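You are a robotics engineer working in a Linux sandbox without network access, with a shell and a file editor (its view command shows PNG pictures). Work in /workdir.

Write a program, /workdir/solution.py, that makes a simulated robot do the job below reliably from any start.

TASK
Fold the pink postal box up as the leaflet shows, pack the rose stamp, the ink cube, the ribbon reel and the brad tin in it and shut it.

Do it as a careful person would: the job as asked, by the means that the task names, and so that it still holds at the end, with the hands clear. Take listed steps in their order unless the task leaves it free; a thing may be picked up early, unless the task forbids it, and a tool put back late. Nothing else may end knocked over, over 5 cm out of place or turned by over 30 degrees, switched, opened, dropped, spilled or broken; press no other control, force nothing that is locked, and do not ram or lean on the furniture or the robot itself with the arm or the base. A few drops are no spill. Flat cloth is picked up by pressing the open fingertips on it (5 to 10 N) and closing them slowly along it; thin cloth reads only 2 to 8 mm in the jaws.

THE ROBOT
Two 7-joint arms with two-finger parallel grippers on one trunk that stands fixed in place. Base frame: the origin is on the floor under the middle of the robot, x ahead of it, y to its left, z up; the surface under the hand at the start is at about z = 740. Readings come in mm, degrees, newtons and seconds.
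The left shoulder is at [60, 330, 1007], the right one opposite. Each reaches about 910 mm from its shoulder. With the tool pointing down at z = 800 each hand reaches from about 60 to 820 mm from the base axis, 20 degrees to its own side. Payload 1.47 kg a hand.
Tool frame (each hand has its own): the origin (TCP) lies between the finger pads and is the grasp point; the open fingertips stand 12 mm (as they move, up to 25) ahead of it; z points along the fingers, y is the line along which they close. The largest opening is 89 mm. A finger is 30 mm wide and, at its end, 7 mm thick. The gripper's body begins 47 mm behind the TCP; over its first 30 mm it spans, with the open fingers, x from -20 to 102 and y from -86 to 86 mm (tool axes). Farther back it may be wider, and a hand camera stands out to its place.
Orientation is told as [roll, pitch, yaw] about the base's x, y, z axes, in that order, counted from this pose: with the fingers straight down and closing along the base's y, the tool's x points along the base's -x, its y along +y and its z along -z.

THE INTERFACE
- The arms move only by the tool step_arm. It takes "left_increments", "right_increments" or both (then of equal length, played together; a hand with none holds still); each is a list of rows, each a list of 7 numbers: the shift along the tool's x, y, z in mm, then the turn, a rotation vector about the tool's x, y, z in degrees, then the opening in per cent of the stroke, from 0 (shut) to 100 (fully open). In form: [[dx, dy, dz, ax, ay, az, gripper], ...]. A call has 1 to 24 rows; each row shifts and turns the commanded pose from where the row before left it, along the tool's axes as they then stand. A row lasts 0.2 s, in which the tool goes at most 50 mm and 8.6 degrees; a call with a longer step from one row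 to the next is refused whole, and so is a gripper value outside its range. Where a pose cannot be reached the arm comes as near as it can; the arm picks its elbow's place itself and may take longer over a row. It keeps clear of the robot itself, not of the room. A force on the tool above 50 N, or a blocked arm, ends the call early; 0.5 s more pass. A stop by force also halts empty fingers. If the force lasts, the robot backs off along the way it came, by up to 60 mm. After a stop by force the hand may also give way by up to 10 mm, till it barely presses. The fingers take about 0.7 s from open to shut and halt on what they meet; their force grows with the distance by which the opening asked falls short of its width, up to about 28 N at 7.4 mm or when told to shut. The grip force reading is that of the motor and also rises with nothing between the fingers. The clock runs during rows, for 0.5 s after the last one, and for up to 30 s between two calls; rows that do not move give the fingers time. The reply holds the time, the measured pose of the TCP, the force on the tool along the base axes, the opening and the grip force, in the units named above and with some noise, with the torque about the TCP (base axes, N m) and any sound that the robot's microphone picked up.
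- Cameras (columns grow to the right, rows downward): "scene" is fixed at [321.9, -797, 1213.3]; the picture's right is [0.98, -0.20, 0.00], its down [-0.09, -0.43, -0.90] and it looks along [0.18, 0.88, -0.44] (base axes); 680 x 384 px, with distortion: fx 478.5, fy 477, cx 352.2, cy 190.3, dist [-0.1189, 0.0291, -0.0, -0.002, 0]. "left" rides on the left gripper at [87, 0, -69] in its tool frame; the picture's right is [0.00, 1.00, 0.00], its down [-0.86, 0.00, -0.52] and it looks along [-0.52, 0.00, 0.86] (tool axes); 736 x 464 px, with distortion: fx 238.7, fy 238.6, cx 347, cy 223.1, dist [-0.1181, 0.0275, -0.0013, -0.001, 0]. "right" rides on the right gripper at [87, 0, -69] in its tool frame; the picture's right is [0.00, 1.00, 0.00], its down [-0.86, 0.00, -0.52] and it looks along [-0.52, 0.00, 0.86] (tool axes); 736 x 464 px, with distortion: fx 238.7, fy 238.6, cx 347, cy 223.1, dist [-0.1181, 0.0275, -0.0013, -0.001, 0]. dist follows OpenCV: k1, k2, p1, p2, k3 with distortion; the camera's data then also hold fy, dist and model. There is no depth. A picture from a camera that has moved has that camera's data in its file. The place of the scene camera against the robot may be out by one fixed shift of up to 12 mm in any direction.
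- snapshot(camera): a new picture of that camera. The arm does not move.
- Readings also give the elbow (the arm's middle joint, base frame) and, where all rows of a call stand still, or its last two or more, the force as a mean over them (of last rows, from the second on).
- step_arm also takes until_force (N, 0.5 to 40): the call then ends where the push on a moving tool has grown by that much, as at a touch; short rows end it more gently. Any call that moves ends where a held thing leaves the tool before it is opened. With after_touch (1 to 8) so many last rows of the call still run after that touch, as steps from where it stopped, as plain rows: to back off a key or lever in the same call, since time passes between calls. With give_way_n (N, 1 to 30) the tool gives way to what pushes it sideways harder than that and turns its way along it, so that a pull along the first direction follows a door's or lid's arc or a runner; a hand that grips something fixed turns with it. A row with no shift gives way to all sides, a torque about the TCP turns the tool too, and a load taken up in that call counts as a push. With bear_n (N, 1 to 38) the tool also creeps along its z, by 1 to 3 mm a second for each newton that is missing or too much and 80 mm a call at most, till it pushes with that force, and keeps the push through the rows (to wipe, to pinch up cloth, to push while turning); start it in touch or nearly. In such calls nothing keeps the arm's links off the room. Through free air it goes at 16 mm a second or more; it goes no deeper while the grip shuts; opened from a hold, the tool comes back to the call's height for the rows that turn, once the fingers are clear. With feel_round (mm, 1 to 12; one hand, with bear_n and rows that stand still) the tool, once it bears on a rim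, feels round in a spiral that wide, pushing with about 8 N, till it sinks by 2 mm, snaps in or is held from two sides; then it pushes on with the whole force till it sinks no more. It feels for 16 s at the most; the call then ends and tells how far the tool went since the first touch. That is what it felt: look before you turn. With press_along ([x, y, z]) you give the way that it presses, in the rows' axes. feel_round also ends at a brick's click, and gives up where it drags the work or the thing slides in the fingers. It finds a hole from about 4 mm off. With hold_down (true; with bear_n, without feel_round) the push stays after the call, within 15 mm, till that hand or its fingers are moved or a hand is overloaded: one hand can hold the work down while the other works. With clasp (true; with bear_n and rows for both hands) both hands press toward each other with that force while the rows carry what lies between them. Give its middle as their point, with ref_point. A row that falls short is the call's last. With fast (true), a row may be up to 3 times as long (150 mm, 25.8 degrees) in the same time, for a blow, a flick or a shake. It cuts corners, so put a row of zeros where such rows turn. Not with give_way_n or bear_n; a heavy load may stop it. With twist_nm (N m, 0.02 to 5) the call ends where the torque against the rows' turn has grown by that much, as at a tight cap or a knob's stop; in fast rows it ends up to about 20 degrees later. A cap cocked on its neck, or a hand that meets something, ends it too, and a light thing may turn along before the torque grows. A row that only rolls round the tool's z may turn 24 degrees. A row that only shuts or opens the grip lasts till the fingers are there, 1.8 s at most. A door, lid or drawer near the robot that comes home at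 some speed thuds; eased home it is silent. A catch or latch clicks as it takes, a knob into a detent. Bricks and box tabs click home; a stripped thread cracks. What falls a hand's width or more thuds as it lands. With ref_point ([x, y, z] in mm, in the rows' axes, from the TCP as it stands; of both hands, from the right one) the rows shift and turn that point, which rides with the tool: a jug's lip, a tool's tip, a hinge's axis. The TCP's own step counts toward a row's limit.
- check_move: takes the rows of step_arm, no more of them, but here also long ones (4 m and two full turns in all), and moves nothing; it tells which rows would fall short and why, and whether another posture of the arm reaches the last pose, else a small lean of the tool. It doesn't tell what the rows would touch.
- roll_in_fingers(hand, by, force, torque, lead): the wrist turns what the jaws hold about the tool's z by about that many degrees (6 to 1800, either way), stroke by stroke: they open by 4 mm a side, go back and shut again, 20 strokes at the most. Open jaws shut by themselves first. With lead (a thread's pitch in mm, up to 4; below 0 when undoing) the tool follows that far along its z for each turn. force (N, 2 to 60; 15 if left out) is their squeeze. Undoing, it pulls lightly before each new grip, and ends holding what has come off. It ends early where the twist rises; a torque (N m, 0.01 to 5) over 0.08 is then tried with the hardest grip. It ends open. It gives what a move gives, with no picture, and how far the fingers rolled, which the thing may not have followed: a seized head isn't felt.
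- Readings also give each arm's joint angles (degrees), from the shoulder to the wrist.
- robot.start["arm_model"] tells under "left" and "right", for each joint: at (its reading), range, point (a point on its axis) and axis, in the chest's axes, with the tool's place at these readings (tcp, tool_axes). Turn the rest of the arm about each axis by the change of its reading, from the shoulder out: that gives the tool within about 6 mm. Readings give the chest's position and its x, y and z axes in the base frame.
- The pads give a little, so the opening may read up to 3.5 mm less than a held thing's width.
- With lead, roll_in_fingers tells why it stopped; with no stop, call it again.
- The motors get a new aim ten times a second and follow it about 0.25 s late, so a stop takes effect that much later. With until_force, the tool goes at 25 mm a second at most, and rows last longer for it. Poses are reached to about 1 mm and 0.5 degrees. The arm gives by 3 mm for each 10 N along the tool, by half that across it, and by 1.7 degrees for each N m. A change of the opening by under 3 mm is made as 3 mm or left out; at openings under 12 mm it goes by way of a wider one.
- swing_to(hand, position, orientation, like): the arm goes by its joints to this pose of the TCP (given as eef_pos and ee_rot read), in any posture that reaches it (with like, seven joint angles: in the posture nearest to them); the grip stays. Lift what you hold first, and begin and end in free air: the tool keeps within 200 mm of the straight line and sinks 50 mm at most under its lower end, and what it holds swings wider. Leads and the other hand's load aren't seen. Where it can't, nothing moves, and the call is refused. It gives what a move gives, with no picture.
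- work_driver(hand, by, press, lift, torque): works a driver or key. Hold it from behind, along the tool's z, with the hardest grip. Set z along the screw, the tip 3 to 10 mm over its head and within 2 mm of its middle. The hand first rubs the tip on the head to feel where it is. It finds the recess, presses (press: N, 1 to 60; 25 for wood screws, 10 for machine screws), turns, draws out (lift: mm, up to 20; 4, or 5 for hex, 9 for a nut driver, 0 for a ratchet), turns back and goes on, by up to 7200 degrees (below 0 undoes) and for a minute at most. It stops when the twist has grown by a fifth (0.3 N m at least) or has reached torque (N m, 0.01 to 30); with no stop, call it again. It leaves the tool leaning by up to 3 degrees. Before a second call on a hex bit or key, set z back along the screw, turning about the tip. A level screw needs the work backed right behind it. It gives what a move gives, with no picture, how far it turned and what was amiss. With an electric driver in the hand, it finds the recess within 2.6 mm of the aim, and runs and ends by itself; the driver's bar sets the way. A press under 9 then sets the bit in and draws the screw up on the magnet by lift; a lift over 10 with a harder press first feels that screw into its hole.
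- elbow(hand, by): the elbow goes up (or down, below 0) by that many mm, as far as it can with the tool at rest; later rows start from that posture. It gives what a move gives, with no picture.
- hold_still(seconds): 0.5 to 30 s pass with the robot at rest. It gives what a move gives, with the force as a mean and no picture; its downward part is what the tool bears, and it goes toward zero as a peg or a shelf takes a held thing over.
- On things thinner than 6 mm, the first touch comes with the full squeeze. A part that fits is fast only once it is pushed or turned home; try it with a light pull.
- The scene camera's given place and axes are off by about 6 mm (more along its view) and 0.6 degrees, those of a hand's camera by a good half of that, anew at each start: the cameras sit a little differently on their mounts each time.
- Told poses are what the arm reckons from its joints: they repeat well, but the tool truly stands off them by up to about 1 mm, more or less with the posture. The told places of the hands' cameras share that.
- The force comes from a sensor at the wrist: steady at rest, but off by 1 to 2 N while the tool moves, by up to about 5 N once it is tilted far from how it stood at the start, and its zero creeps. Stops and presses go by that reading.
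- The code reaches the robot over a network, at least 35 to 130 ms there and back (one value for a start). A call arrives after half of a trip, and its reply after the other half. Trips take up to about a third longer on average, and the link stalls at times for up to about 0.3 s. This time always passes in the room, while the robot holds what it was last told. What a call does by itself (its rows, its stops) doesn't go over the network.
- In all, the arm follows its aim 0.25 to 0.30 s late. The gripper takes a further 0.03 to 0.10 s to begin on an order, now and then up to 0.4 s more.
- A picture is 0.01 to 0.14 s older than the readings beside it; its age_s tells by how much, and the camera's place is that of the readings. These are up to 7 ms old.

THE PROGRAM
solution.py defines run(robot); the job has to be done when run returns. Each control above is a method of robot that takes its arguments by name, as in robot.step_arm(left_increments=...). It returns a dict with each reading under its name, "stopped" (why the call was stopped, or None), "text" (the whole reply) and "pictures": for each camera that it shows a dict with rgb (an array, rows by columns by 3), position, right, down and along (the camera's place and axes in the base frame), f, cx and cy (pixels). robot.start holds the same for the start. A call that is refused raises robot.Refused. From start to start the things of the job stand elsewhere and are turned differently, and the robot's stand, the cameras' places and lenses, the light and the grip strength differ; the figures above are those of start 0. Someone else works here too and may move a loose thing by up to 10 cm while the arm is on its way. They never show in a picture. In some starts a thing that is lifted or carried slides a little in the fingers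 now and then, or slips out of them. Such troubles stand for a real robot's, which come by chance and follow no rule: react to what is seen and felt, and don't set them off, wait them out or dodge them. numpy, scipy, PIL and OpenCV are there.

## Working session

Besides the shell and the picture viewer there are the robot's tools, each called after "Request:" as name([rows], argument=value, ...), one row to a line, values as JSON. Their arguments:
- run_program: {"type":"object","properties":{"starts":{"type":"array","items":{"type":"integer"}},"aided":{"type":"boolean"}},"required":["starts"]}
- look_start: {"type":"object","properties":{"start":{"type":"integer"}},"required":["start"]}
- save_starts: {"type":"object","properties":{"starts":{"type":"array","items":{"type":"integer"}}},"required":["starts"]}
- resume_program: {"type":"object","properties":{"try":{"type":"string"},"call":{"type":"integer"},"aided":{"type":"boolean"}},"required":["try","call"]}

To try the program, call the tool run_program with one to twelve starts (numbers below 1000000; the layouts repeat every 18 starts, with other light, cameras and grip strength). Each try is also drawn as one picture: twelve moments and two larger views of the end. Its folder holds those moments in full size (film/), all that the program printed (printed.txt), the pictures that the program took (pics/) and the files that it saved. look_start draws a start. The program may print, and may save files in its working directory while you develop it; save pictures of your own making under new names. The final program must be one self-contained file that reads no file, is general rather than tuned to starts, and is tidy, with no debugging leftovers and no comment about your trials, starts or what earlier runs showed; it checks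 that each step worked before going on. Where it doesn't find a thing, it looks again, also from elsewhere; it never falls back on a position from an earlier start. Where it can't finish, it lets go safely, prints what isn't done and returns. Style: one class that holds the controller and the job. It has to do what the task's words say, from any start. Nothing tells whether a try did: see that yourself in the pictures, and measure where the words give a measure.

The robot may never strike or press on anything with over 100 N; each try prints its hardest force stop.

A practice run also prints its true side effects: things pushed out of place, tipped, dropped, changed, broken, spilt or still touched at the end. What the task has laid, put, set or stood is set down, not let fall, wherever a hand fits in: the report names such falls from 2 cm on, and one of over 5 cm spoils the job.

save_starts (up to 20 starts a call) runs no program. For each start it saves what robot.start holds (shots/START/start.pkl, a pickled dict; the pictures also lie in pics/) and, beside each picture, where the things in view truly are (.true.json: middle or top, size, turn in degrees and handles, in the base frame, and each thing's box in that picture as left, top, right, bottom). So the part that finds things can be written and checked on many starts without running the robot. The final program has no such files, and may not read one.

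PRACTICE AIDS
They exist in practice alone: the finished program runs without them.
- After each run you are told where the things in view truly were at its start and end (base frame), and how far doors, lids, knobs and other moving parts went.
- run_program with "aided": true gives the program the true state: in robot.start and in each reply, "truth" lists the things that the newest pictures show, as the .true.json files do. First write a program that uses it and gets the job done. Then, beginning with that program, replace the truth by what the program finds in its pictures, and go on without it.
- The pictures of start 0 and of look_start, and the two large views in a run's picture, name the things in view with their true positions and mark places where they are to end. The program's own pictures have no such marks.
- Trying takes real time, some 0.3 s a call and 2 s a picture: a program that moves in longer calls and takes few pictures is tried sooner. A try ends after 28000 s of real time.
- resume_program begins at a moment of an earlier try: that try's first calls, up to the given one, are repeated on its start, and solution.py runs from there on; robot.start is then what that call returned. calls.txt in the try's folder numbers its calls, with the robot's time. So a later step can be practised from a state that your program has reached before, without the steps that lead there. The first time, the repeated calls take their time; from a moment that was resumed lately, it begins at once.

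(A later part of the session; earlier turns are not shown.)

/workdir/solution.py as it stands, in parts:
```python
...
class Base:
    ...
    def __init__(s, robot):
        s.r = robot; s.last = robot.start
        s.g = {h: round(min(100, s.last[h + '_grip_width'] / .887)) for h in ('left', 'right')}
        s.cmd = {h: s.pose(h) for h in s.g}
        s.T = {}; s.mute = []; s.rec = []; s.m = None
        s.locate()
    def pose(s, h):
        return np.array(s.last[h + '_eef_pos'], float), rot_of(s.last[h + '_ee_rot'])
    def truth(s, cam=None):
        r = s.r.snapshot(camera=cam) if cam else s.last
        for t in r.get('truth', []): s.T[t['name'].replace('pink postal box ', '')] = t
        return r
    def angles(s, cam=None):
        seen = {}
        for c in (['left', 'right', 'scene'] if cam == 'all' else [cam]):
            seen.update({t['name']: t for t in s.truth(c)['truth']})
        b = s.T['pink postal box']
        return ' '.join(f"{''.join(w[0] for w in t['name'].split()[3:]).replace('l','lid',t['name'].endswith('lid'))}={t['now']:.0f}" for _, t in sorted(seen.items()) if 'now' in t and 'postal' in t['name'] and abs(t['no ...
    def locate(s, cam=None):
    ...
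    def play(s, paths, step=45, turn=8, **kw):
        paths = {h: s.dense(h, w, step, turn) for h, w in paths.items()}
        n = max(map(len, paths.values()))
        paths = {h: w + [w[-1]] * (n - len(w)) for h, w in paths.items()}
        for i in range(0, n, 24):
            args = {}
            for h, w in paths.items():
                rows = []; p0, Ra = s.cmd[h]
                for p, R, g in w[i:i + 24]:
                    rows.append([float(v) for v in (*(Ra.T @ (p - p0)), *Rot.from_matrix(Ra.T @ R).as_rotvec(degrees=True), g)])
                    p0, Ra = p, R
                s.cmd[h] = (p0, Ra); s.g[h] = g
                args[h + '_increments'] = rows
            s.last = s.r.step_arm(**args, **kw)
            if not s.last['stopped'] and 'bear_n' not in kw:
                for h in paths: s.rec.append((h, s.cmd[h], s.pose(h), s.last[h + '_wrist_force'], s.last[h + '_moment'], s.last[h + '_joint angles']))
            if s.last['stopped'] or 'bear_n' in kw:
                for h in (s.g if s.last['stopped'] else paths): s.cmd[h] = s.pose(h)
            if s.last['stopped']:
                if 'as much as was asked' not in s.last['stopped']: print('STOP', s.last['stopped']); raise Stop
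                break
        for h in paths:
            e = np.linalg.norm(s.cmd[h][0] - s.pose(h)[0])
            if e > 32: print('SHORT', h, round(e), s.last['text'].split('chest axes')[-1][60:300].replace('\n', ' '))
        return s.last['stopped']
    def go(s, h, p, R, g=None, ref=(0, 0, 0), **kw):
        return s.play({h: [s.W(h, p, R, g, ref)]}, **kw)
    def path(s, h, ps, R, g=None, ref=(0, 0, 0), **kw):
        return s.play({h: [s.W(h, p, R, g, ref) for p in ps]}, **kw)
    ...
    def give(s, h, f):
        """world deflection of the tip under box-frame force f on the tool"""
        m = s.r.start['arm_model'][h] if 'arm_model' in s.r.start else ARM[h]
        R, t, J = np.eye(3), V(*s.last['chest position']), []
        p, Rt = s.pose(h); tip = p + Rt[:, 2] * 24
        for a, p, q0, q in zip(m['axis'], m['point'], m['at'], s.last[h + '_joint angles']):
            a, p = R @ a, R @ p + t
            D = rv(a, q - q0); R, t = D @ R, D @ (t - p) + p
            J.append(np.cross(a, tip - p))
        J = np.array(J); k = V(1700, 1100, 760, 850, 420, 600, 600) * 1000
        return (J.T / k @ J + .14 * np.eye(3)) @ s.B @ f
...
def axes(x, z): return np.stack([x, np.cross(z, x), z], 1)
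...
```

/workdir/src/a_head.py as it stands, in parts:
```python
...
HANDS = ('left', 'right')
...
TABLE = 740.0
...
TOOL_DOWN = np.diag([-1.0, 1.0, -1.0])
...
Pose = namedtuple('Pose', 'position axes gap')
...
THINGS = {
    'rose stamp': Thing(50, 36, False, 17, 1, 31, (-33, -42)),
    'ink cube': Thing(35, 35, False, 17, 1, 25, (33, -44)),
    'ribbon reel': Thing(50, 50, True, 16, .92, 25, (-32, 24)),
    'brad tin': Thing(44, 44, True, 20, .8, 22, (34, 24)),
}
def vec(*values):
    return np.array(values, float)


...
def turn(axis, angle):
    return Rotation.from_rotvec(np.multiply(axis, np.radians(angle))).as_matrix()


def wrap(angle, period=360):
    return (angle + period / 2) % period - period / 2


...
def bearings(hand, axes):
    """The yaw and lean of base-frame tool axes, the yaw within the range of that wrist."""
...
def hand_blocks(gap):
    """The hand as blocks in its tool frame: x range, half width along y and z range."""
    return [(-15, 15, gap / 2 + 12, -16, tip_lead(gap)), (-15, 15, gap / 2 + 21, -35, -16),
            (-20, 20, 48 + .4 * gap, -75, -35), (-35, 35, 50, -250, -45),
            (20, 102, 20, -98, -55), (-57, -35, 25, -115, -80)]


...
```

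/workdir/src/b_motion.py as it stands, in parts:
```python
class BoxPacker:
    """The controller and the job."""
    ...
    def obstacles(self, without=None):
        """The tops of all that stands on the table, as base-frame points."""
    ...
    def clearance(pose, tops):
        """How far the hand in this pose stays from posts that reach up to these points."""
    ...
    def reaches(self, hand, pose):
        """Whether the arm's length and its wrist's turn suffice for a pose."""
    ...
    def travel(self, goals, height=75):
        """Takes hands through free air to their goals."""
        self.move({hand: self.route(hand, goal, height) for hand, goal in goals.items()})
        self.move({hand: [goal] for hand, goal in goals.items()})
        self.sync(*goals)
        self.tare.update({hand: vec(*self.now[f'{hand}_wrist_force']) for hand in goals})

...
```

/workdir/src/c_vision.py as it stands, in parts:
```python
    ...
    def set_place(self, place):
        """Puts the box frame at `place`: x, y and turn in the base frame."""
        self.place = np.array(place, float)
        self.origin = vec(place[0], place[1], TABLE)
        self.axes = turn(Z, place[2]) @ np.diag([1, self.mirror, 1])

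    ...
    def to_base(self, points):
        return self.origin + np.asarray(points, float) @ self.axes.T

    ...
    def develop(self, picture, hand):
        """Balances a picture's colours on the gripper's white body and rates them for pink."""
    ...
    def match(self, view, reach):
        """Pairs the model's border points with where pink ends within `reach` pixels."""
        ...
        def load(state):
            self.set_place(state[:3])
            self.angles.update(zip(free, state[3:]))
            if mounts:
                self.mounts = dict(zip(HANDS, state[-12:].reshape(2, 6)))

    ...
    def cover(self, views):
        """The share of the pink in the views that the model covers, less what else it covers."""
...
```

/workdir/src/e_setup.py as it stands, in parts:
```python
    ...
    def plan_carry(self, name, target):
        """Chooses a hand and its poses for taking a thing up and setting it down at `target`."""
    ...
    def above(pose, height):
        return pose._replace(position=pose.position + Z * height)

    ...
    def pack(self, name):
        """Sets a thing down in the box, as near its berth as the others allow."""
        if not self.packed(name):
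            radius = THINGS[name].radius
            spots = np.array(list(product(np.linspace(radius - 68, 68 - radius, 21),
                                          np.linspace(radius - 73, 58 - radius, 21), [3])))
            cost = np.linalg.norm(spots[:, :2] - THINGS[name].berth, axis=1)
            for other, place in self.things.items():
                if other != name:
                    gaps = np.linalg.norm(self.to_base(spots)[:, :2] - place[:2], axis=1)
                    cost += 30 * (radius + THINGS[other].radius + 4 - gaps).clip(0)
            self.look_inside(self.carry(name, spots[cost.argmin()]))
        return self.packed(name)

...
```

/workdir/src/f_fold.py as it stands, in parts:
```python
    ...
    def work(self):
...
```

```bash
            self.travel({hand: self.at(150 * out + (0, -60, 110), axes)})
        self.hold_floor(self.front_hand, (-15 * out[0], 25), 90 - 90 * out[0])
        self.travel({hand: self.at(145 * out + (0, -35, 75), axes)})
        self.look(side)
        low = 5
        if self.angles[side] < 20:
            low = .3 + self.lift_edge(hand, 81.5 * out - 35 * Y, out, 51, axes, 13, 11, 34)
        finger = self.finger_back(81.5 * out - 48 * Y, out, axes)[0]
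        self.go(hand, finger(57, self.tip(hand)[2]), finger(56, low + .5), finger(51, low + .5),
                *map(on_wall, (12, 19, 26, 34, 42, 52)))
        if self.angles[side] < 50 and self.force(hand) @ out < 1.5:
            self.go(hand, finger(30, 65))
            return False
        self.go(hand, *map(on_wall, (64, 77, 90, *sweep(90, 160, 12))))
        self.wait(5)
        self.go(hand, *(on_wall(angle, False) for angle in (140, 122, 105, 98, 92, 86, 80, 70)),
                finger(24, 75))
        self.angles[side] = 89
        for end in ('back', 'front'):
            self.angles[f'{side} {end} ear'] = -28
        self.look(side, f'{side} back ear', f'{side} front ear')
        return self.angles[side] > 82

    def fold_ear(self, side, end):
        """Sweeps an ear far in, so that it springs back to square with its wall."""
        def on_ear(angle, height):
            c, s = cos_sin(angle)
            outside = 1.5 + 15 * abs(c) + 12 * abs(s)
            return finger(85 - 36 * s + outside * c, 78.3 + 36 * c + outside * s, height)

        def finger(x, y, z):
            return self.at((x * SIGN[side], y * SIGN[end], z), axes)

        name, axes = f'{side} {end} ear', tool(0, (0, 10 * SIGN[end]))
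        hand, holder = (self.front_hand, self.back_hand)[::SIGN[end]]
        if end == 'back':
            self.hold_floor(holder, (-15, 25))
        else:
            self.hold_floor(holder, (0, -40))
        start = min(self.angles[name], 0) - 15
        self.travel({hand: on_ear(start, 75)})
        self.go(hand, on_ear(start, 55))
        self.lower(hand, on_ear(start, 27), 6)
        self.go(hand, *(on_ear(angle, np.interp(angle, [0, 60], [27, 19]))
                        for angle in sweep(start, 158, 16)))
        self.wait(4)
        path = [on_ear(angle, 19) for angle in sweep(158, 65, 24)]
        if end == 'front':
            path += [finger(120, 118, 32), *(finger(x, 60, 38) for x in (122, 106, 99, 95, 95, 99, 103, 112))]
        self.go(hand, *path, self.above(path[-1], 75 - self.to_box(path[-1].position)[2] + 24))
        self.angles[name] = 90
        self.look(name)
        return 80 < self.angles[name] < 105

    def roll_front(self):
        """Raises the front wall, rolls the inner wall over the ears and clicks its tabs home."""
        def raising(angle):
            (c, s), radius = cos_sin(angle), np.interp(angle, [18, 41, 70], [63, 65, 68])
            return self.loaded(hand, finger(radius * c, 1.5 + radius * s), (Y * s - Z * c) * 3.5)

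        def jaws(inner, height, gap):
            return self.at((-30, inner + gap / 2, height), tool(0, (-15, 0)), gap)

        def rolling(angle, radius, outer=None):
            c, s = cos_sin(angle)
            inner, height = 80 - radius * s + 1.5 * c, 63 + radius * c + 1.5 * s
            return jaws(inner + 7, height, 0) if outer is None else jaws(inner, height, outer - inner)

        def on_rim(height, force=0):
            return self.loaded(helper, self.at((58, 77, height), tool(-90, (0, -20))), Z * force)

        hand, helper = self.front_hand, self.back_hand
        self.hold_floor(helper, (0, -40))
        finger = self.finger_back(vec(-30, 81.5, 0), Y, tool())[0]
        self.travel({hand: finger(115, 75)})
        self.look('front', 'inner')
        if self.angles['front'] < 30:
            if self.angles['inner'] < 20:
                self.lift_edge(hand, vec(-30, 139.4, 0), Y, 51.7, tool(), 10, 4, 76)
            self.go(hand, *(finger(y - 81.5, z) for y, z in
                            [(199, 7), (192, 6), (183, 8), (176, 13), (167, 17), (154, 18), (143, 20)]))
            if self.force(hand)[1] < 2:
                self.go(hand, finger(90, 25), finger(115, 75))
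                return False
            self.go(hand, *map(raising, (25, 33, 42, 55, 68, 81)), jaws(77, 76, 0), jaws(62, 76, 0))
        else:
            self.travel({hand: jaws(85, 95, 0)})
            self.go(hand, jaws(72, 80, 0))
        self.go(hand, rolling(75, 38))
        self.go(hand, *(jaws(50.7, 74.3, gap) for gap in (9, 18, 27, 36, 48)))
        for stage in ((95, 33, 98), (115, 33, 93), (135, 34, 86), (155, 35, 84)):
            self.go(hand, rolling(*stage), step=6)
            if self.force(hand)[2] > 22:
                raise RuntimeError('the inner wall jams')
        self.go(hand, jaws(67, 28, 16), step=3)
        self.let_go()
        self.go(helper, self.at((50, -10, 90), tool(-45, (0, -30))),
                self.at((58, 40, 85), tool(-90, (0, -20))), on_rim(70), on_rim(62))
        self.settle(helper)
        self.sounds = ''
        for height, force, gap in ((58, 8, 15), (56, 16, 13), (55, 22, 11), (54, 28, 9)):
            self.move({helper: [on_rim(height, force)] * 2,
                       hand: [jaws(82.7 - gap, height - 31, gap)] * 2})
        for force in (31, 36, 41):
            self.go(helper, *[on_rim(54, force)] * 2)
            for height in (19, 16, 13):
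                if 'click' not in self.sounds:
                    self.go(hand, *[jaws(73.7, height, 9)] * 2)
            if 'click' in self.sounds:
                break
            self.go(hand, *[jaws(70, 23, 13)] * 2, *[jaws(73.7, 23, 9)] * 3)
        self.wait(1)
        self.go(helper, on_rim(60), self.at((58, 40, 110), tool(-90, (0, -20))))
        self.travel({helper: self.at((0, -130, 170), tool(-135))})
        self.grip(hand, 32)
        self.go(hand, jaws(62, 90, 32))
        if 'click' in self.sounds:
            self.angles.update(front=90, rim=92, inner=87)
        else:
            self.angles.update(front=50, rim=18, inner=75)
        self.look('front')
        return 'click' in self.sounds and self.angles['front'] > 80

    # ------------------------------------------------------------------ folding the lid

    def raise_back(self):
        """Tips the tray to get a finger under the lid, and swings lid and back wall upright."""
        def tipped(angle):
            tilt = turn(X, -angle)
            return self.at(83 * Y + tilt @ (0, -4.7, 22), tilt @ tool())

        def under_lid(angle, radius=220):
            _, along, inward = lid_frame(angle)
            clear = 1.5 + 7 * abs(cos_sin(angle - 45)[0])
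            return self.at(along * radius - inward * clear + (0, -81.5, 1.5), axes)

        hand, axes = self.back_hand, tool(-180, (0, -45))
        self.hold_front()
        self.travel({hand: self.at((0, -365, 70), axes)})
        self.look('back')
        self.go(self.front_hand, *map(tipped, (0, 3, 6, 9, 12, 14)))
        self.go(hand, self.at((0, -360, 19), axes), self.at((0, -302, 19), axes), step=20)
        self.go(self.front_hand, *map(tipped, (10, 6, 3, 0)))
        self.hold_front()
        self.go(hand, *map(under_lid, sweep(8, 98, 10)))
        self.wait(3)
        self.go(hand, *map(under_lid, sweep(98, 30, 12)), under_lid(26, 290))
        self.travel({hand: self.at((0, -350, 210), tool(-180, (0, -30)))})
        self.angles['back'] = 35
        self.look('back', 'lid')
        return self.angles['back'] > 25

    def fold_wing(self, side):
        """Pinches a wing and rolls it so far that it springs back to square with the lid."""
        def on_wing(angle, gap, distance=120):
            c, s = cos_sin(angle)
            out = X * SIGN[side] * c + inward * s
            point = crease + X * SIGN[side] * 77 + along * distance + out * 43
            return self.at(point, tool_along(out, -along), gap)

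        hand, name = self.back_hand, f'{side} wing'
        self.hold_front()
        crease, along, inward = lid_frame(self.angles['back'], self.angles['lid'])
        start = self.angles[name]
        self.travel({hand: on_wing(start, 50, 230)})
        self.go(hand, on_wing(start, 50), step=30)
        self.grip(hand, 0)
        most = 154 if start < 90 else 28
        self.go(hand, *(on_wing(angle, 0) for angle in sweep(start, most, 8)))
        self.wait(6)
        self.go(hand, *(on_wing(angle, 0) for angle in sweep(most, 90, 8)))
        self.grip(hand, 36)
        self.go(hand, on_wing(90, 36, 235))
        self.travel({hand: self.at((0, -330, 230), tool(-180, (0, -30)))})
        self.angles.update({name: 88, 'flap': -20})
        self.look('back', name, 'flap')
        return 83 < self.angles[name] < 96

    def fold_flap(self):
        """Pinches the flap and folds it. It is left a little open, to lock when tucked in."""
        def on_flap(opening, angle, gap, radius=10):
            crease, along, inward = lid_frame(opening, self.angles['lid'])
            c, s = cos_sin(angle)
            out = along * c + inward * s
            return self.at(crease + along * 152.9 + out * radius, tool_along(X, -out), gap)

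        hand, rest, start = self.back_hand, self.angles['back'], self.angles['flap']
        self.hold_front()
        facing = max(start, -10)
        self.travel({hand: on_flap(rest, facing, 62, 80)})
        self.go(hand, on_flap(rest, facing, 62), step=30)
        self.grip(hand, 0)
        self.go(hand, *(on_flap(*stage, 0) for stage in np.linspace((rest, facing), (18, 115), 17)))
        self.wait(4)
        self.go(hand, *(on_flap(*stage, 0) for stage in np.linspace((18, 115), (rest, 67), 8)[1:]))
        self.grip(hand, 28)
        self.go(hand, on_flap(rest, 67, 28, 80))
        self.travel({hand: self.at((0, -330, 250), tool(-180, (0, -30)))})
        self.angles.update(back=rest - 3, flap=65)
        self.look('back', 'flap')
        return 55 < self.angles['flap'] < 78

    def shut(self):
        """Swings the lid over against a backstop, tucks the flap in and presses the lid home."""
        def front_tip(point, lean):
            return self.at(point, tool(180, (0, lean)), 0, (0, 7, 0))

        def on_lid(angle, distance, lean, gap=0):
            crease, along, inward = lid_frame(min(angle, 89), max(angle - 89, 0))
            axes = tool(-180, (0, -lean))
            corners = [-Y * (gap / 2 + 7), -Y * (gap / 2 if gap else -7)]
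            offset = max(corners, key=lambda corner: axes @ corner @ inward)
            return self.at(crease + along * distance - inward * 1.5, axes, gap, offset)

        def astride(angle):
            crease, along, inward = lid_frame(89, angle - 89)
            upper = crease + along * np.interp(angle, [115, 155], [62, 66]) - inward * 1.5
            span = upper - (0, -83.5 - np.interp(angle, [115, 155], [14, 0]), 38)
            gap, lean = np.linalg.norm(span), np.degrees(np.arctan2(span[2], span[1]))
            return self.at(upper, tool(-180, (0, -lean)), gap, -Y * gap / 2)

        def on_flap(angle, flap, radius=25, clear=0):
            crease, along, inward = lid_frame(89, angle - 89)
            c, s = cos_sin(flap)
            return front_tip(crease + along * 152.9 + (along * c + inward * s) * radius
                             + (along * s - inward * c) * (1.5 + clear), 22)

        def press(paths, force):
            if self.move(paths, until_force=force):
                raise RuntimeError('the lid jams')

        front, back = self.front_hand, self.back_hand
        self.travel({front: front_tip((0, 160, 110), 50), back: on_lid(25, 260, 30)})
        self.look('back')
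        low = np.clip(self.angles['back'] - 11, 14, 30)
        self.move({front: [front_tip((0, y, 40), 50) for y in (100, 88, 83.5)],
                   back: [on_lid(low, 220, 60), on_lid(low, 135, 60)]})
        self.go(back, *(on_lid(angle, np.interp(angle, [30, 60, 115], [135, 130, 62]),
                               np.interp(angle, [30, 70, 120], [60, 65, 50]))
                        for angle in sweep(low, 115, 6)))
        self.go(back, *(on_lid(118, 62, 52, gap) for gap in (18, 36, 54, 71)), astride(121))
        press({back: list(map(astride, sweep(121, 155, 4.3)))}, 10)
        self.go(front, front_tip((0, 125, 60), 50), front_tip((0, 125, 100), 30), on_flap(155, 55, 30, 15))
        self.go(front, *(self.loaded(front, on_flap(155, flap), Y * (flap - 60) / 9)
                         for flap in (65, 75, 85, 93, 101)))
        angles = (158, 161, 164, 167)
        press({front: [self.loaded(front, on_flap(angle, 101), Y * 4.5) for angle in angles],
               back: list(map(astride, angles))}, 12)
        self.go(front, self.shifted(front, (0, 10, 6)), self.shifted(front, (0, 30, 46)))
        self.go(back, *map(astride, (170, 173, 176, 179, 181)), until_force=12)
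        self.wait(3)
        self.go(back, self.shifted(back, (0, -8, 10)), self.shifted(back, (0, -48, 70)))
        self.angles.update(back=89, lid=91, flap=88)
        self.travel({front: self.at((15, 150, 170), tool(180)), back: self.at((15, -150, 170), tool(-180))})
        self.look('back', 'lid')
        return self.angles['back'] > 82 and self.angles['back'] + self.angles['lid'] > 173

    # ------------------------------------------------------------------ the job

    def back_off(self):
        """Sets down what is carried, lets go of the box and takes both hands away."""
        self.sync(*HANDS)
        if self.carrying:
            hand, pose = self.way_back
            if self.pose(hand).gap > THINGS[self.carrying].width - 7:
                self.set_down(hand, pose)
            self.carrying = None
        self.holding = None
        for hand in (self.back_hand, self.front_hand):
            pose = self.pose(hand)
            if pose.gap > 1:
                self.grip(hand, min(pose.gap + 18, STROKE))
            self.go(hand, self.told[hand]._replace(position=pose.position - 45 * pose.axes[:, 2]), step=15)
        for hand in (self.front_hand, self.back_hand):
            self.travel({hand: self.parked(hand)})

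    def attempt(self, what, step, *arguments):
        """Does a step till its check holds. After a snag it backs off and looks first."""
        snag = None
        for _ in range(5):
            try:
                if snag:
                    self.back_off()
                    if self.things:
                        self.recheck(*self.creased)
                        self.make_room(self.place)
                snag = None
                if step(*arguments):
                    return
            except (RuntimeError, self.robot.Refused) as error:
                snag = error
        raise RuntimeError(f'could not {what}' + (f': {snag}' if snag else ''))

    def steps(self):
        """The job in the leaflet's order."""
        sides = ('far', 'near')
        return [('find the blank and the four things', self.survey),
                ('fold the near side wall', self.fold_side, 'near'),
                ('draw the blank within reach', self.place_blank),
                ('fold the far side wall', self.fold_side, 'far'),
                *((f'fold the {side} {end} ear', self.fold_ear, side, end)
                  for end in ('back', 'front') for side in sides),
                ('roll the front wall in', self.roll_front),
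                ('fold the back wall', self.raise_back),
                *((f'fold the {side} wing', self.fold_wing, side) for side in sides),
                ('fold the flap', self.fold_flap),
                *((f'pack the {name}', self.pack, name) for name in THINGS),
                ('shut the lid', self.shut)]

    def work(self):
        steps = self.steps()
        try:
            self.unwind()
            while steps:
                self.attempt(*steps[0])
                del steps[0]
            print('The box is folded, packed and shut.')
        except (RuntimeError, self.robot.Refused) as error:
            print(f'Stopped: {error}. Not done: ' + ', '.join(step[0] for step in steps) + '.')
            try:
                self.back_off()
            except (RuntimeError, self.robot.Refused) as error:
                print(f'The hands may not be clear: {error}.')


def run(robot):
    BoxPacker(robot).work()
EOF
head -5 runs/059_start17/calls.txt | cut -c1-200; sed -n 290,300p runs/059_start17/calls.txt | cut -c1-160; ls runs/059_start17/pics | head -4;  python3 - <<'EOF'
import sys; sys.path.insert(0,'/workdir/dev')
from reach import lay
T=lay(17)
for n,t in T.items(): print({k:v for k,v in t.items() if k not in ('box',)})
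EOF
```

```text
1 2.8 s step_arm
2 4.3 s step_arm
3 5.6 s step_arm
4 6.8 s step_arm
5 7.7 s step_arm
290 517.1 s snapshot
291 517.9 s step_arm
292 519.0 s step_arm
293 519.1 s snapshot
294 519.2 s snapshot
295 519.3 s snapshot
296 529.9 s hold_still
297 530.0 s snapshot
298 530.1 s snapshot
299 530.2 s snapshot
294_left.json
294_left.png
299_left.json
299_left.png
{'name': 'pink postal box', 'centre': [414.0, 24.0, 741.0], 'size': [163.0, 163.0, 3.0], 'yaw': -171.0, 'tilt': 0, 'foot_top_z': [740.0, 743.0]}
{'name': 'rose stamp', 'centre': [601.0, -68.0, 750.0], 'size': [50.0, 36.0, 21.0], 'yaw': 28.0, 'tilt': 0, 'foot_top_z': [740.0, 761.0]}
{'name': 'pink postal box inside', 'top': [415.0, 23.0, 743.0], 'size': [136.0, 126.0], 'yaw': -171.0}
{'name': 'ink cube', 'centre': [623.0, 87.0, 750.0], 'size': [35.0, 35.0, 21.0], 'yaw': 8.0, 'tilt': 0, 'foot_top_z': [740.0, 761.0]}
{'name': 'ribbon reel', 'centre': [641.0, -158.0, 750.0], 'size': [50.0, 50.0, 20.0], 'yaw': 55.0, 'tilt': 0, 'foot_top_z': [740.0, 760.0]}
{'name': 'brad tin', 'centre': [613.0, -347.0, 750.0], 'size': [44.0, 44.0, 20.0], 'yaw': 116.0, 'tilt': 0, 'foot_top_z': [740.0, 760.0]}
{'name': 'pink postal box lid flap', 'centre': [464.0, -278.0, 741.0], 'handles': [[466.0, -292.0, 741.0]], 'moves': 'turns', 'axis': [-0.99, -0.16, 0.0], 'pivot': [460.0, -258.0, 741.0], 'now': 0.0, 'shut_open': [90.0, 0.0]}
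{'name': 'pink postal box lid', 'centre': [448.0, -182.0, 741.0], 'moves': 'turns', 'axis': [-0.99, -0.16, 0.0], 'pivot': [436.0, -107.0, 741.0], 'now': 0.0, 'shut_open': [90.0, 0.0]}
{'name': 'pink postal box right lid wing', 'centre': [353.0, -201.0, 741.0], 'handles': [[340.0, -215.0, 741.0]], 'moves': 'turns', 'axis': [-0.16, 0.99, 0.0], 'pivot': [372.0, -195.0, 741.0], 'now': 0.0, 'shut_open': [90.0, 0.0]}
{'name': 'pink postal box front wall', 'centre': [397.0, 130.0, 741.0], 'moves': 'turns', 'axis': [0.99, 0.16, 0.0], 'pivot': [401.0, 105.0, 741.0], 'now': -0.0, 'shut_open': [90.0, 0.0]}
{'name': 'pink postal box wall top', 'centre': [393.0, 159.0, 741.0], 'moves': 'turns', 'axis': [0.99, 0.16, 0.0], 'pivot': [393.0, 155.0, 741.0], 'now': -0.0, 'shut_open': [90.0, 0.0]}
{'name': 'pink postal box inner wall', 'centre': [388.0, 187.0, 741.0], 'handles': [[385.0, 204.0, 741.0]], 'moves': 'turns', 'axis': [0.99, 0.16, 0.0], 'pivot': [392.0, 162.0, 741.0], 'now': -0.0, 'shut_open': [90.0, 0.0]}
{'name': 'pink postal box left lid wing', 'centre': [544.0, -170.0, 741.0], 'handles': [[561.0, -179.0, 741.0]], 'moves': 'turns', 'axis': [0.16, -0.99, 0.0], 'pivot': [524.0, -170.0, 741.0], 'now': 0.0, 'shut_open': [90.0, 0.0]}
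{'name': 'pink postal box right front ear', 'centre': [292.0, 113.0, 741.0], 'handles': [[292.0, 136.0, 741.0]], 'moves': 'turns', 'axis': [0.99, 0.16, 0.0], 'pivot': [296.0, 84.0, 741.0], 'now': -0.0, 'shut_open': [90.0, 0.0]}
{'name': 'pink postal box back wall', 'centre': [432.0, -82.0, 741.0], 'moves': 'turns', 'axis': [-0.99, -0.16, 0.0], 'pivot': [428.0, -56.0, 741.0], 'now': -0.0, 'shut_open': [90.0, 0.0]}
{'name': 'pink postal box left front ear', 'centre': [503.0, 148.0, 741.0], 'handles': [[489.0, 168.0, 741.0]], 'moves': 'turns', 'axis': [0.99, 0.16, 0.0], 'pivot': [508.0, 119.0, 741.0], 'now': -0.0, 'shut_open': [90.0, 0.0]}
```

```bash
cd /workdir; sed -i "s/31, (-33, -42))/31, (-33, -35))/; s/25, (33, -44))/25, (33, -36))/; s/25, (-32, 24))/25, (-33, 30))/; s/22, (34, 24))/22, (34, 28))/" src/a_head.py
sed -i "s/np.linspace(radius - 73, 58 - radius, 21)/np.linspace(radius - 66, 58 - radius, 21)/" src/e_setup.py
cat > dev/hooks.py <<'EOF'


# ================================================================== development hooks
import sys, pickle, base64, zlib, time, traceback
np.set_printoptions(suppress=True, precision=1, linewidth=250)
class Counted:
    def __init__(s, robot): s.r, s.n, s.start, s.Refused, s.truth, s.fresh = robot, 0, robot.start, robot.Refused, {}, {}; s.note(robot.start)
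    def note(s, reply):
        s.fresh = {t['name'].replace('pink postal box', '').strip() or 'box': t for t in reply.get('truth', [])}; s.truth.update(s.fresh)
    def __getattr__(s, name):
        def call(**k):
            s.n += 1; reply = getattr(s.r, name)(**k); s.note(reply); return reply
        return call
class Done(BaseException): pass
class Dev(BoxPacker):
    def names(s):
        a, b = ('right', 'left')[::s.mirror]
        m = {'front': 'front wall', 'rim': 'wall top', 'inner': 'inner wall', 'back': 'back wall', 'lid': 'lid', 'flap': 'lid flap'}
        for mine, theirs in (('near', a), ('far', b)):
            m.update({mine: theirs + ' side', mine + ' wing': theirs + ' lid wing', mine + ' back ear': theirs + ' back ear', mine + ' front ear': theirs + ' front ear'})
        return m
    def true_state(s, T):
        ang = {m: T[t]['now'] for m, t in s.names().items() if t in T}; b = T.get('box')
        return (vec(*b['centre'][:2], wrap(b['yaw'] - 180 * (s.mirror > 0))) if b else None), ang
    @staticmethod
    def short(n): return {'front': 'fw', 'rim': 'wt', 'inner': 'iw', 'back': 'bw', 'lid': 'lid', 'flap': 'fl', 'near': 'N', 'far': 'F'}.get(n) or n[0].upper() + ''.join(w[0] for w in n.split()[1:])
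    def out(s, *a): print(*a, file=LOG, flush=True)
    def where(s):
        f, names = sys._getframe(2), []
        while f:
            if f.f_code.co_name not in ('move', 'go', 'take', 'attempt', 'work', 'run', 'look', 'track', '<module>') and f.f_globals is globals(): names.append(f'{f.f_code.co_name}:{f.f_lineno}')
            f = f.f_back
        return '<'.join(names[:2])
    def take(s, reply):
        r = BoxPacker.take(s, reply); place, ang = s.true_state(s.robot.fresh); b = s.robot.fresh.get('box')
        hs = ' '.join(f"{c}{s.tip(h)}{s.force(h)}g{s.pose(h).gap:.0f}" for c, h in (('F', s.front_hand), ('K', s.back_hand)))
        hs = re.sub(r'\[ +', '[', re.sub(r' +', ' ', hs))
        s.out(f"{s.robot.n} t{reply['t']:.0f} {s.where()} {hs} |", ' '.join(f'{s.short(n)}{a:.0f}' for n, a in ang.items() if abs(a) > .6), *([*place, f"t{b['tilt']}"] if b else []), reply.get('heard', ''), ('STOP ' + r[:90]) if r else '')
        for h in HANDS:
            q = reply[f'{h}_joint angles']
            if abs(q[6]) > 171 or abs(q[4]) > 171 or abs(q[0]) > 171 or abs(q[2]) > 171 or abs(q[1]) > 112 or q[3] < 15: s.out('   LIMIT', h, q)
        extra = [l for l in reply['text'].split('\n') if l and not re.match(r'(t|left|right|chest|heard|stopped|truth)[ _:]', l)]
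        if extra and not r: s.out('   TEXT', ' / '.join(extra)[:300])
        return r
    def snap(s, hand):
        v = BoxPacker.snap(s, hand); v['n'] = s.robot.n; v['truth'] = dict(s.robot.fresh); return v
    def state(s): return {k: v for k, v in s.__dict__.items() if k not in ('robot', 'edges', 'now')}
    def track(s, views, unsure=()):
        T = {k: t for v in views for k, t in v['truth'].items()}; place, ang = s.true_state(T)
        rec = dict(pics=[(v['n'], v['hand']) for v in views], unsure=unsure, mirror=s.mirror, mounts=s.mounts, whites=s.whites, place=s.place.copy(), angles=dict(s.angles), creased=list(s.creased), true_place=place, true_angles=ang, where=s.where())
        LOOKS.append(rec); err = ''; t0 = time.process_time()
        try: BoxPacker.track(s, views, unsure)
        except RuntimeError as e:
            err = str(e)
            if not CONFIG['aid']: s.out('  LOOK failed'); raise
        s.out(f"  LOOK {s.robot.n} cover {s.cover(views):.2f} cpu {time.process_time() - t0:.1f} place {s.place} err {s.place - place if place is not None else None}", ' '.join(f"{s.short(n)}{s.angles[n]:.0f}" + (f"({s.angles[n] - ang[n]:+.0f})" if n in ang else '') for n in s.creased), err)
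        if CONFIG['aid']:
            if place is not None and (abs(s.place - place) > (2.5, 2.5, 1.5)).any(): s.set_place(place); s.out('  OVERRIDE place')
            for n, a in ang.items():
                if abs(s.angles[n] - a) > 4 and n in s.creased: s.angles[n] = a; s.out('  OVERRIDE', n)
    def spot(s, name, views, *a, **k):
        r = BoxPacker.spot(s, name, views, *a, **k); t = {k: t for v in views for k, t in v['truth'].items()}.get(name)
        s.out(f'  SPOT {s.robot.n} {name} {r}', *([t['centre'], t['yaw'], 'tilt', t['tilt']] if t else [])); return r
    def choose_place(s):
        r = BoxPacker.choose_place(s); s.out('  PLACE', r, 'edge', s.table_edge, 'from', s.place); return r
    def back_off(s):
        s.out('  BACKOFF'); BoxPacker.back_off(s)
    def attempt(s, what, step, *args):
        if CONFIG['until'] and CONFIG['until'] in what: raise Done
        STATES[what] = (s.robot.n, pickle.dumps(Dev.plain(s.state()))); s.out(f'== {what} call {s.robot.n}'); res = []
        def logged(*a):
            if len(res) >= CONFIG['tries']: raise Done
            try: ok = step(*a)
            except Exception as e: res.append(f'!{str(e)[:70]}'); s.out('  SNAG', e); raise
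            res.append('ok' if ok else 'no'); s.out('  RESULT', res[-1]); return ok
        try: BoxPacker.attempt(s, what, logged, *args)
        finally:
            if res != ['ok']: print(what, f'[{STATES[what][0]}-{s.robot.n}]', res)
    @staticmethod
    def plain(d):
        d = dict(d); d['told'] = {h: tuple(p) for h, p in d['told'].items()}; d['way_back'] = None; return d
    def unwind(s):
        if not CONFIG['state']: BoxPacker.unwind(s)
    def steps(s):
        steps = BoxPacker.steps(s)
        return steps[[st[0] for st in steps].index(CONFIG['from']):] if CONFIG['state'] else steps
def run(robot):
    global LOG, LOOKS, STATES
    LOG, LOOKS, STATES = open('log.txt', 'w'), [], {}; r = Counted(robot)
    if CONFIG['state']:
        n, st = pickle.loads(zlib.decompress(base64.b64decode(CONFIG['state']))); st = pickle.loads(st); r.start = dict(r.start, arm_model=st['arm_model']); r.n = n
    b = Dev(r)
    if CONFIG['state']: b.__dict__.update(st); b.told = {h: Pose(*p) for h, p in b.told.items()}
    try: b.work()
    except Done: pass
    except Exception: print(traceback.format_exc()[-900:])
    finally:
        pickle.dump(LOOKS, open('looks.pkl', 'wb')); pickle.dump(STATES, open('states.pkl', 'wb'))
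        print('end', r.n, 'calls', round(b.now['t']), 's', ' '.join(f'{b.short(n)}{a:.0f}' for n, a in b.true_state(r.truth)[1].items() if abs(a) > .6))
EOF
cat > dev/build.py <<'EOF'
"""build.py [final] [aid=1] [until=word] [tries=n] [resume=RUN_DIR:word]"""
import sys, glob, pickle, base64, zlib
src = ''.join(open(f).read() for f in sorted(glob.glob('/workdir/src/[a-z]_*.py')))
o = dict(a.split('=', 1) if '=' in a else (a, 1) for a in sys.argv[1:])
if 'final' not in o:
    c = dict(aid=int(o.get('aid', 0)), until=o.get('until'), tries=int(o.get('tries', 9)), state=None)
    if 'resume' in o:
        d, w = o['resume'].split(':'); S = pickle.load(open(f'/workdir/runs/{d}/states.pkl', 'rb')); k = [k for k in S if w in k][0]
        c.update({'from': k, 'state': base64.b64encode(zlib.compress(pickle.dumps(S[k]))).decode()}); print('resume', d, 'call', S[k][0], k)
    src += f'\n\nCONFIG = {c!r}\n' + open('/workdir/dev/hooks.py').read()
open('/workdir/solution.py', 'w').write(src); compile(src, 'solution.py', 'exec')
EOF
cat > dev/mock.py <<'EOF'
"""dry run: ideal kinematics, recorded survey views, faked forces; reports clearances"""
import sys, pickle, time; sys.path.insert(0, '/workdir/dev')
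from off import *
def cloud(pose):
    pts = [np.array(list(product(np.linspace(x0, x1, 5), np.linspace(-y, y, 7), np.linspace(z0, z1, 12 if z0 < -200 else 4)))) for x0, x1, y, z0, z1 in hand_blocks(pose.gap)]
    return [p @ pose.axes.T + pose.position for p in pts]
def dist(pose, pts):
    local = (pts - pose.position) @ pose.axes
    return min((abs(local - vec(x0 + x1, 0, z0 + z1) / 2) - vec(x1 - x0, 2 * y, z1 - z0) / 2).max(1).min() for x0, x1, y, z0, z1 in hand_blocks(pose.gap))
class Robot:
    class Refused(Exception): pass
    def __init__(s, n): s.start = pickle.load(open(f'/workdir/shots/{n % 18}/start.pkl', 'rb')); s.now = dict(s.start); s.calls = 0; s.worst = {}
    def put(s, h, p, R, g):
        s.now[h + '_eef_pos'] = list(p); s.now[h + '_ee_rot'] = list(Rotation.from_matrix(R @ TOOL_DOWN).as_euler('xyz', degrees=True)); s.now[h + '_grip_width'] = g
    def swing_to(s, hand, position, orientation, like): s.now = dict(s.now, stopped=None); s.put(hand, position, TOOL_DOWN, 88.7); return s.now
    def step_arm(s, **k):
        s.calls += 1; s.now = dict(s.now, stopped=None); b = s.b; n = max(len(k.get(h + '_increments', [])) for h in HANDS); assert 0 < n <= 24
        P = {h: b.pose(h) for h in HANDS}
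        for i in range(n):
            for h in HANDS:
                if h + '_increments' not in k: continue
                r = k[h + '_increments'][i]; assert np.linalg.norm(r[:3]) <= 50 and np.linalg.norm(r[3:6]) <= 8.6 and 0 <= r[6] <= 100, r
                P[h] = Pose(P[h].position + P[h].axes @ r[:3], P[h].axes @ turn(r[3:6], 1), r[6] * .887); s.put(h, *P[h])
            C = {h: cloud(P[h]) for h in HANDS}; w = s.worst.setdefault(b.what, [99, 99, 0, 99])
            w[0] = min(w[0], dist(P['left'], np.concatenate(C['right']))); w[1] = min(w[1], min(np.concatenate(C[h][2:])[:, 2].min() for h in HANDS) - TABLE)
            w[2] += sum(not b.reaches(h, P[h]) for h in HANDS); w[3] = min(w[3], *(b.clearance(P[h], b.clutter) for h in HANDS))
        s.now['t'] += .5 + .2 * n; s.now['heard'] = 'click'; return s.now
    def hold_still(s, seconds): s.now['t'] += seconds; return s.now
class Mock(BoxPacker):
    what = ''
    def snap(s, hand):
        if s.pics: v = s.pics.pop(0); return s.develop(v, v['hand'])
    def track(s, views, unsure=()): s.creased += [n for n in unsure if n not in s.creased]
    def spot(s, name, views, *a, **k): return BoxPacker.spot(s, name, views, *a, **k) if views[0] else s.things[name]
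    def check_arrival(s, *h): pass
    def give(s, h, f): BoxPacker.give(s, h, f); return np.zeros(3)
    def force(s, h): return Z * 30 if s.holding and s.holding[0] == h else vec(5 * np.sign(s.tip(h)[0]), 5, 5)
    def tip(s, h, o=(0, 0, 0)): return np.maximum(BoxPacker.tip(s, h, o), (-999, -999, .2))
    def grip(s, h, g): BoxPacker.grip(s, h, g); return g + 9 if g else 9.6 if s.holding else 3
    def set_down(s, h, p): s.now[h + '_grip_width'] = 60; s.travel({h: s.above(p, 65)}); s.go(h, p); s.carrying = None; s.go(h, s.above(p, 70))
    def carry(s, name, target):
        h, a, b = s.plan_carry(name, target); tops = s.obstacles(name)
        print('   carry', name, s.things[name], '->', s.to_base(target)[:2], h, bearings(h, a.axes), bearings(h, b.axes)[0].round(), 'clear', round(s.clearance(a, tops)), round(s.clearance(b, tops))); return BoxPacker.carry(s, name, target)
    def choose_place(s): r = BoxPacker.choose_place(s); print('   place', s.place, '->', r, 'edge', s.table_edge); return r
    def attempt(s, what, step, *a):
        s.what = what; t, c = s.now['t'], time.process_time(); ok = step(*a); w = s.robot.worst.get(what, [0] * 4)
        if VERBOSE or not ok or w[0] < 8 or w[1] < 10 or w[2] or w[3] < 10: print(f'{what:38} {ok} {s.now["t"] - t:3.0f}s cpu {time.process_time() - c:4.1f} hands {w[0]:.0f} table {w[1]:.0f} unreached {w[2]} clutter {w[3]:.0f}')
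VERBOSE = len(sys.argv) == 2
for k in map(int, sys.argv[1:]):
    r = Robot(k); r.b = b = Mock(r); b.pics = pickle.load(open(f'/workdir/runs/060_start{k}/views.pkl', 'rb')); b.work(); print(k, r.calls, 'calls', round(r.now['t']), 's')
EOF
python3 dev/mock.py 20
```

```text
find the blank and the four things     True  13s cpu  6.8 hands 99 table 99 unreached 10 clutter 50
fold the near side wall                True  34s cpu  0.2 hands -13 table 11 unreached 0 clutter 50
   place [512.59  88.13 -48.97] -> [445.  20.   0.] edge 352.0
draw the blank within reach            True  22s cpu  0.3 hands -11 table 14 unreached 0 clutter 50
fold the far side wall                 True  39s cpu  0.2 hands 13 table 11 unreached 70 clutter 50
fold the far back ear                  True  15s cpu  0.1 hands 39 table 11 unreached 71 clutter 50
fold the near back ear                 True  14s cpu  0.1 hands 39 table 11 unreached 37 clutter 50
fold the far front ear                 True  24s cpu  0.1 hands 41 table 11 unreached 124 clutter 50
fold the near front ear                True  16s cpu  0.1 hands 52 table 11 unreached 66 clutter 50
roll the front wall in                 True  41s cpu  0.2 hands 9 table 11 unreached 123 clutter 50
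fold the back wall                     True  25s cpu  0.1 hands 72 table 27 unreached 14 clutter 50
fold the far wing                      True  25s cpu  0.1 hands 99 table 77 unreached 3 clutter 50
fold the near wing                     True  29s cpu  0.2 hands 99 table 77 unreached 23 clutter 50
fold the flap                          True  20s cpu  0.1 hands 73 table 80 unreached 0 clutter 50
   carry rose stamp [667. -81. 162.] -> [411.7 -15. ] right [-198.   -0.   -0.] -135.0 clear 20 6
pack the rose stamp                    True  23s cpu  0.8 hands 99 table 63 unreached 0 clutter 46
   carry ink cube [739. -27.  72.] -> [479.4 -17.3] right [-108.     -7.42  -22.83] -90.0 clear 17 5
pack the ink cube                      True  16s cpu  0.7 hands 99 table 55 unreached 0 clutter 25
   carry ribbon reel [ 676. -294.    0.] -> [410.6  49.3] right [-75.     6.21 -23.18] -60.0 clear 50 4
pack the ribbon reel                   True  20s cpu  0.9 hands 99 table 54 unreached 0 clutter 50
   carry brad tin [748. -93.   0.] -> [477.2  48. ] right [-135.     -8.49   -8.49] -135.0 clear 26 5
pack the brad tin                      True  19s cpu  0.9 hands 99 table 59 unreached 0 clutter 26
shut the lid                           True  27s cpu  0.2 hands 52 table 31 unreached 0 clutter 50
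The box is folded, packed and shut.
20 261 calls 422 s
```

```bash
cd /workdir; python3 - <<'EOF'
s=open('dev/mock.py').read()
s=s.replace("""            w[0] = min(w[0], dist(P['left'], np.concatenate(C['right'])));""","""            d = dist(P['left'], np.concatenate(C['right']))
            if d < 5 and VERBOSE: print('      near', round(d), s.calls, i, [(BoxPacker.tip(b, h).round(), bearings(h, P[h].axes).round()) for h in HANDS])
            w[0] = min(w[0], d);""")
s=s.replace("w[2] += sum(not b.reaches(h, P[h]) for h in HANDS);","w[2] = np.maximum(w[2], np.max([strain(h, P[h]) for h in HANDS], 0));")
s=s.replace("def dist(","""def strain(hand, pose):
    arm = pose.position - 247 * pose.axes[:, 2] - vec(60, 330 * SIGN[hand], 1007); along = arm @ pose.axes[:, 2]
    return np.hypot(along, np.sqrt(arm @ arm - along ** 2) - 76), abs(SIGN[hand] * (bearings(hand, pose.axes)[0] - np.degrees(np.arctan2(arm[1], arm[0]))) - 180)
def dist(""",1)
s=s.replace("w[1] < 10 or w[2] or","w[1] < 10 or (w[2] > vec(634, 172)).any() or").replace("unreached {w[2]}","strain {np.round(w[2])}")
open('dev/mock.py','w').write(s)
EOF
python3 dev/mock.py 20 | grep -v carry
```

```text
find the blank and the four things     True  13s cpu  6.8 hands 99 table 99 strain [556. 154.] clutter 50
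      near -13 9 5 [(array([-53.,   3., 189.]), array([180.,  -0.,  -0.])), (array([ 143., -168.,  189.]), array([-154.,   -0.,   -0.]))]
      near -8 9 6 [(array([-53.,   3., 189.]), array([180.,  -0.,  -0.])), (array([ 143., -168.,  189.]), array([-149.,   -0.,   -0.]))]
      near -8 9 7 [(array([-53.,   3., 189.]), array([180.,  -0.,  -0.])), (array([ 143., -168.,  189.]), array([-144.,   -0.,   -0.]))]
      near -5 9 8 [(array([-53.,   3., 189.]), array([180.,  -0.,  -0.])), (array([ 143., -168.,  189.]), array([-139.,   -0.,   -0.]))]
      near -5 9 9 [(array([-53.,   3., 189.]), array([180.,  -0.,  -0.])), (array([ 143., -168.,  189.]), array([-139.,   -0.,   -0.]))]
      near -5 10 0 [(array([-53.,   3., 189.]), array([180.,  -0.,  -0.])), (array([-150.,  -60.,  110.]), array([-139.,   -0.,   -0.]))]
      near -5 11 0 [(array([-53.,   3., 189.]), array([180.,  -0.,  -0.])), (array([-150.,  -60.,  110.]), array([-139.,   -0.,   -0.]))]
fold the near side wall                True  34s cpu  0.2 hands -13 table 11 strain [557.  38.] clutter 50
   place [512.59  88.13 -48.97] -> [445.  20.   0.] edge 352.0
      near -2 33 2 [(array([15., 25., 66.]), array([123.,  24.,  21.])), (array([-112.,  -48.,   75.]), array([-139.,   -0.,   -0.]))]
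      near -11 33 3 [(array([15., 25., 66.]), array([119.,  21.,  18.])), (array([-112.,  -48.,   75.]), array([-139.,   -0.,   -0.]))]
      near -9 33 4 [(array([15., 25., 66.]), array([115.,  18.,  16.])), (array([-112.,  -48.,   75.]), array([-139.,   -0.,   -0.]))]
draw the blank within reach            True  22s cpu  0.3 hands -11 table 14 strain [557. 103.] clutter 50
fold the far side wall                 True  39s cpu  0.2 hands 13 table 11 strain [556. 163.] clutter 50
fold the far back ear                  True  15s cpu  0.1 hands 39 table 11 strain [512. 163.] clutter 50
fold the near back ear                 True  14s cpu  0.1 hands 39 table 11 strain [415. 163.] clutter 50
fold the far front ear                 True  24s cpu  0.1 hands 41 table 11 strain [471. 164.] clutter 50
fold the near front ear                True  16s cpu  0.1 hands 52 table 11 strain [466. 161.] clutter 50
roll the front wall in                 True  41s cpu  0.2 hands 9 table 11 strain [482. 164.] clutter 50
fold the back wall                     True  25s cpu  0.1 hands 72 table 27 strain [407. 157.] clutter 50
fold the far wing                      True  25s cpu  0.1 hands 99 table 77 strain [468. 165.] clutter 50
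fold the near wing                     True  29s cpu  0.2 hands 99 table 77 strain [385. 215.] clutter 50
fold the flap                          True  20s cpu  0.1 hands 73 table 80 strain [401. 149.] clutter 50
pack the rose stamp                    True  23s cpu  0.8 hands 99 table 63 strain [606. 149.] clutter 46
pack the ink cube                      True  16s cpu  0.7 hands 99 table 55 strain [604. 103.] clutter 25
pack the ribbon reel                   True  20s cpu  0.9 hands 99 table 54 strain [602. 111.] clutter 50
pack the brad tin                      True  19s cpu  0.9 hands 99 table 59 strain [629. 103.] clutter 26
shut the lid                           True  27s cpu  0.2 hands 52 table 31 strain [479. 103.] clutter 50
The box is folded, packed and shut.
20 261 calls 422 s
```

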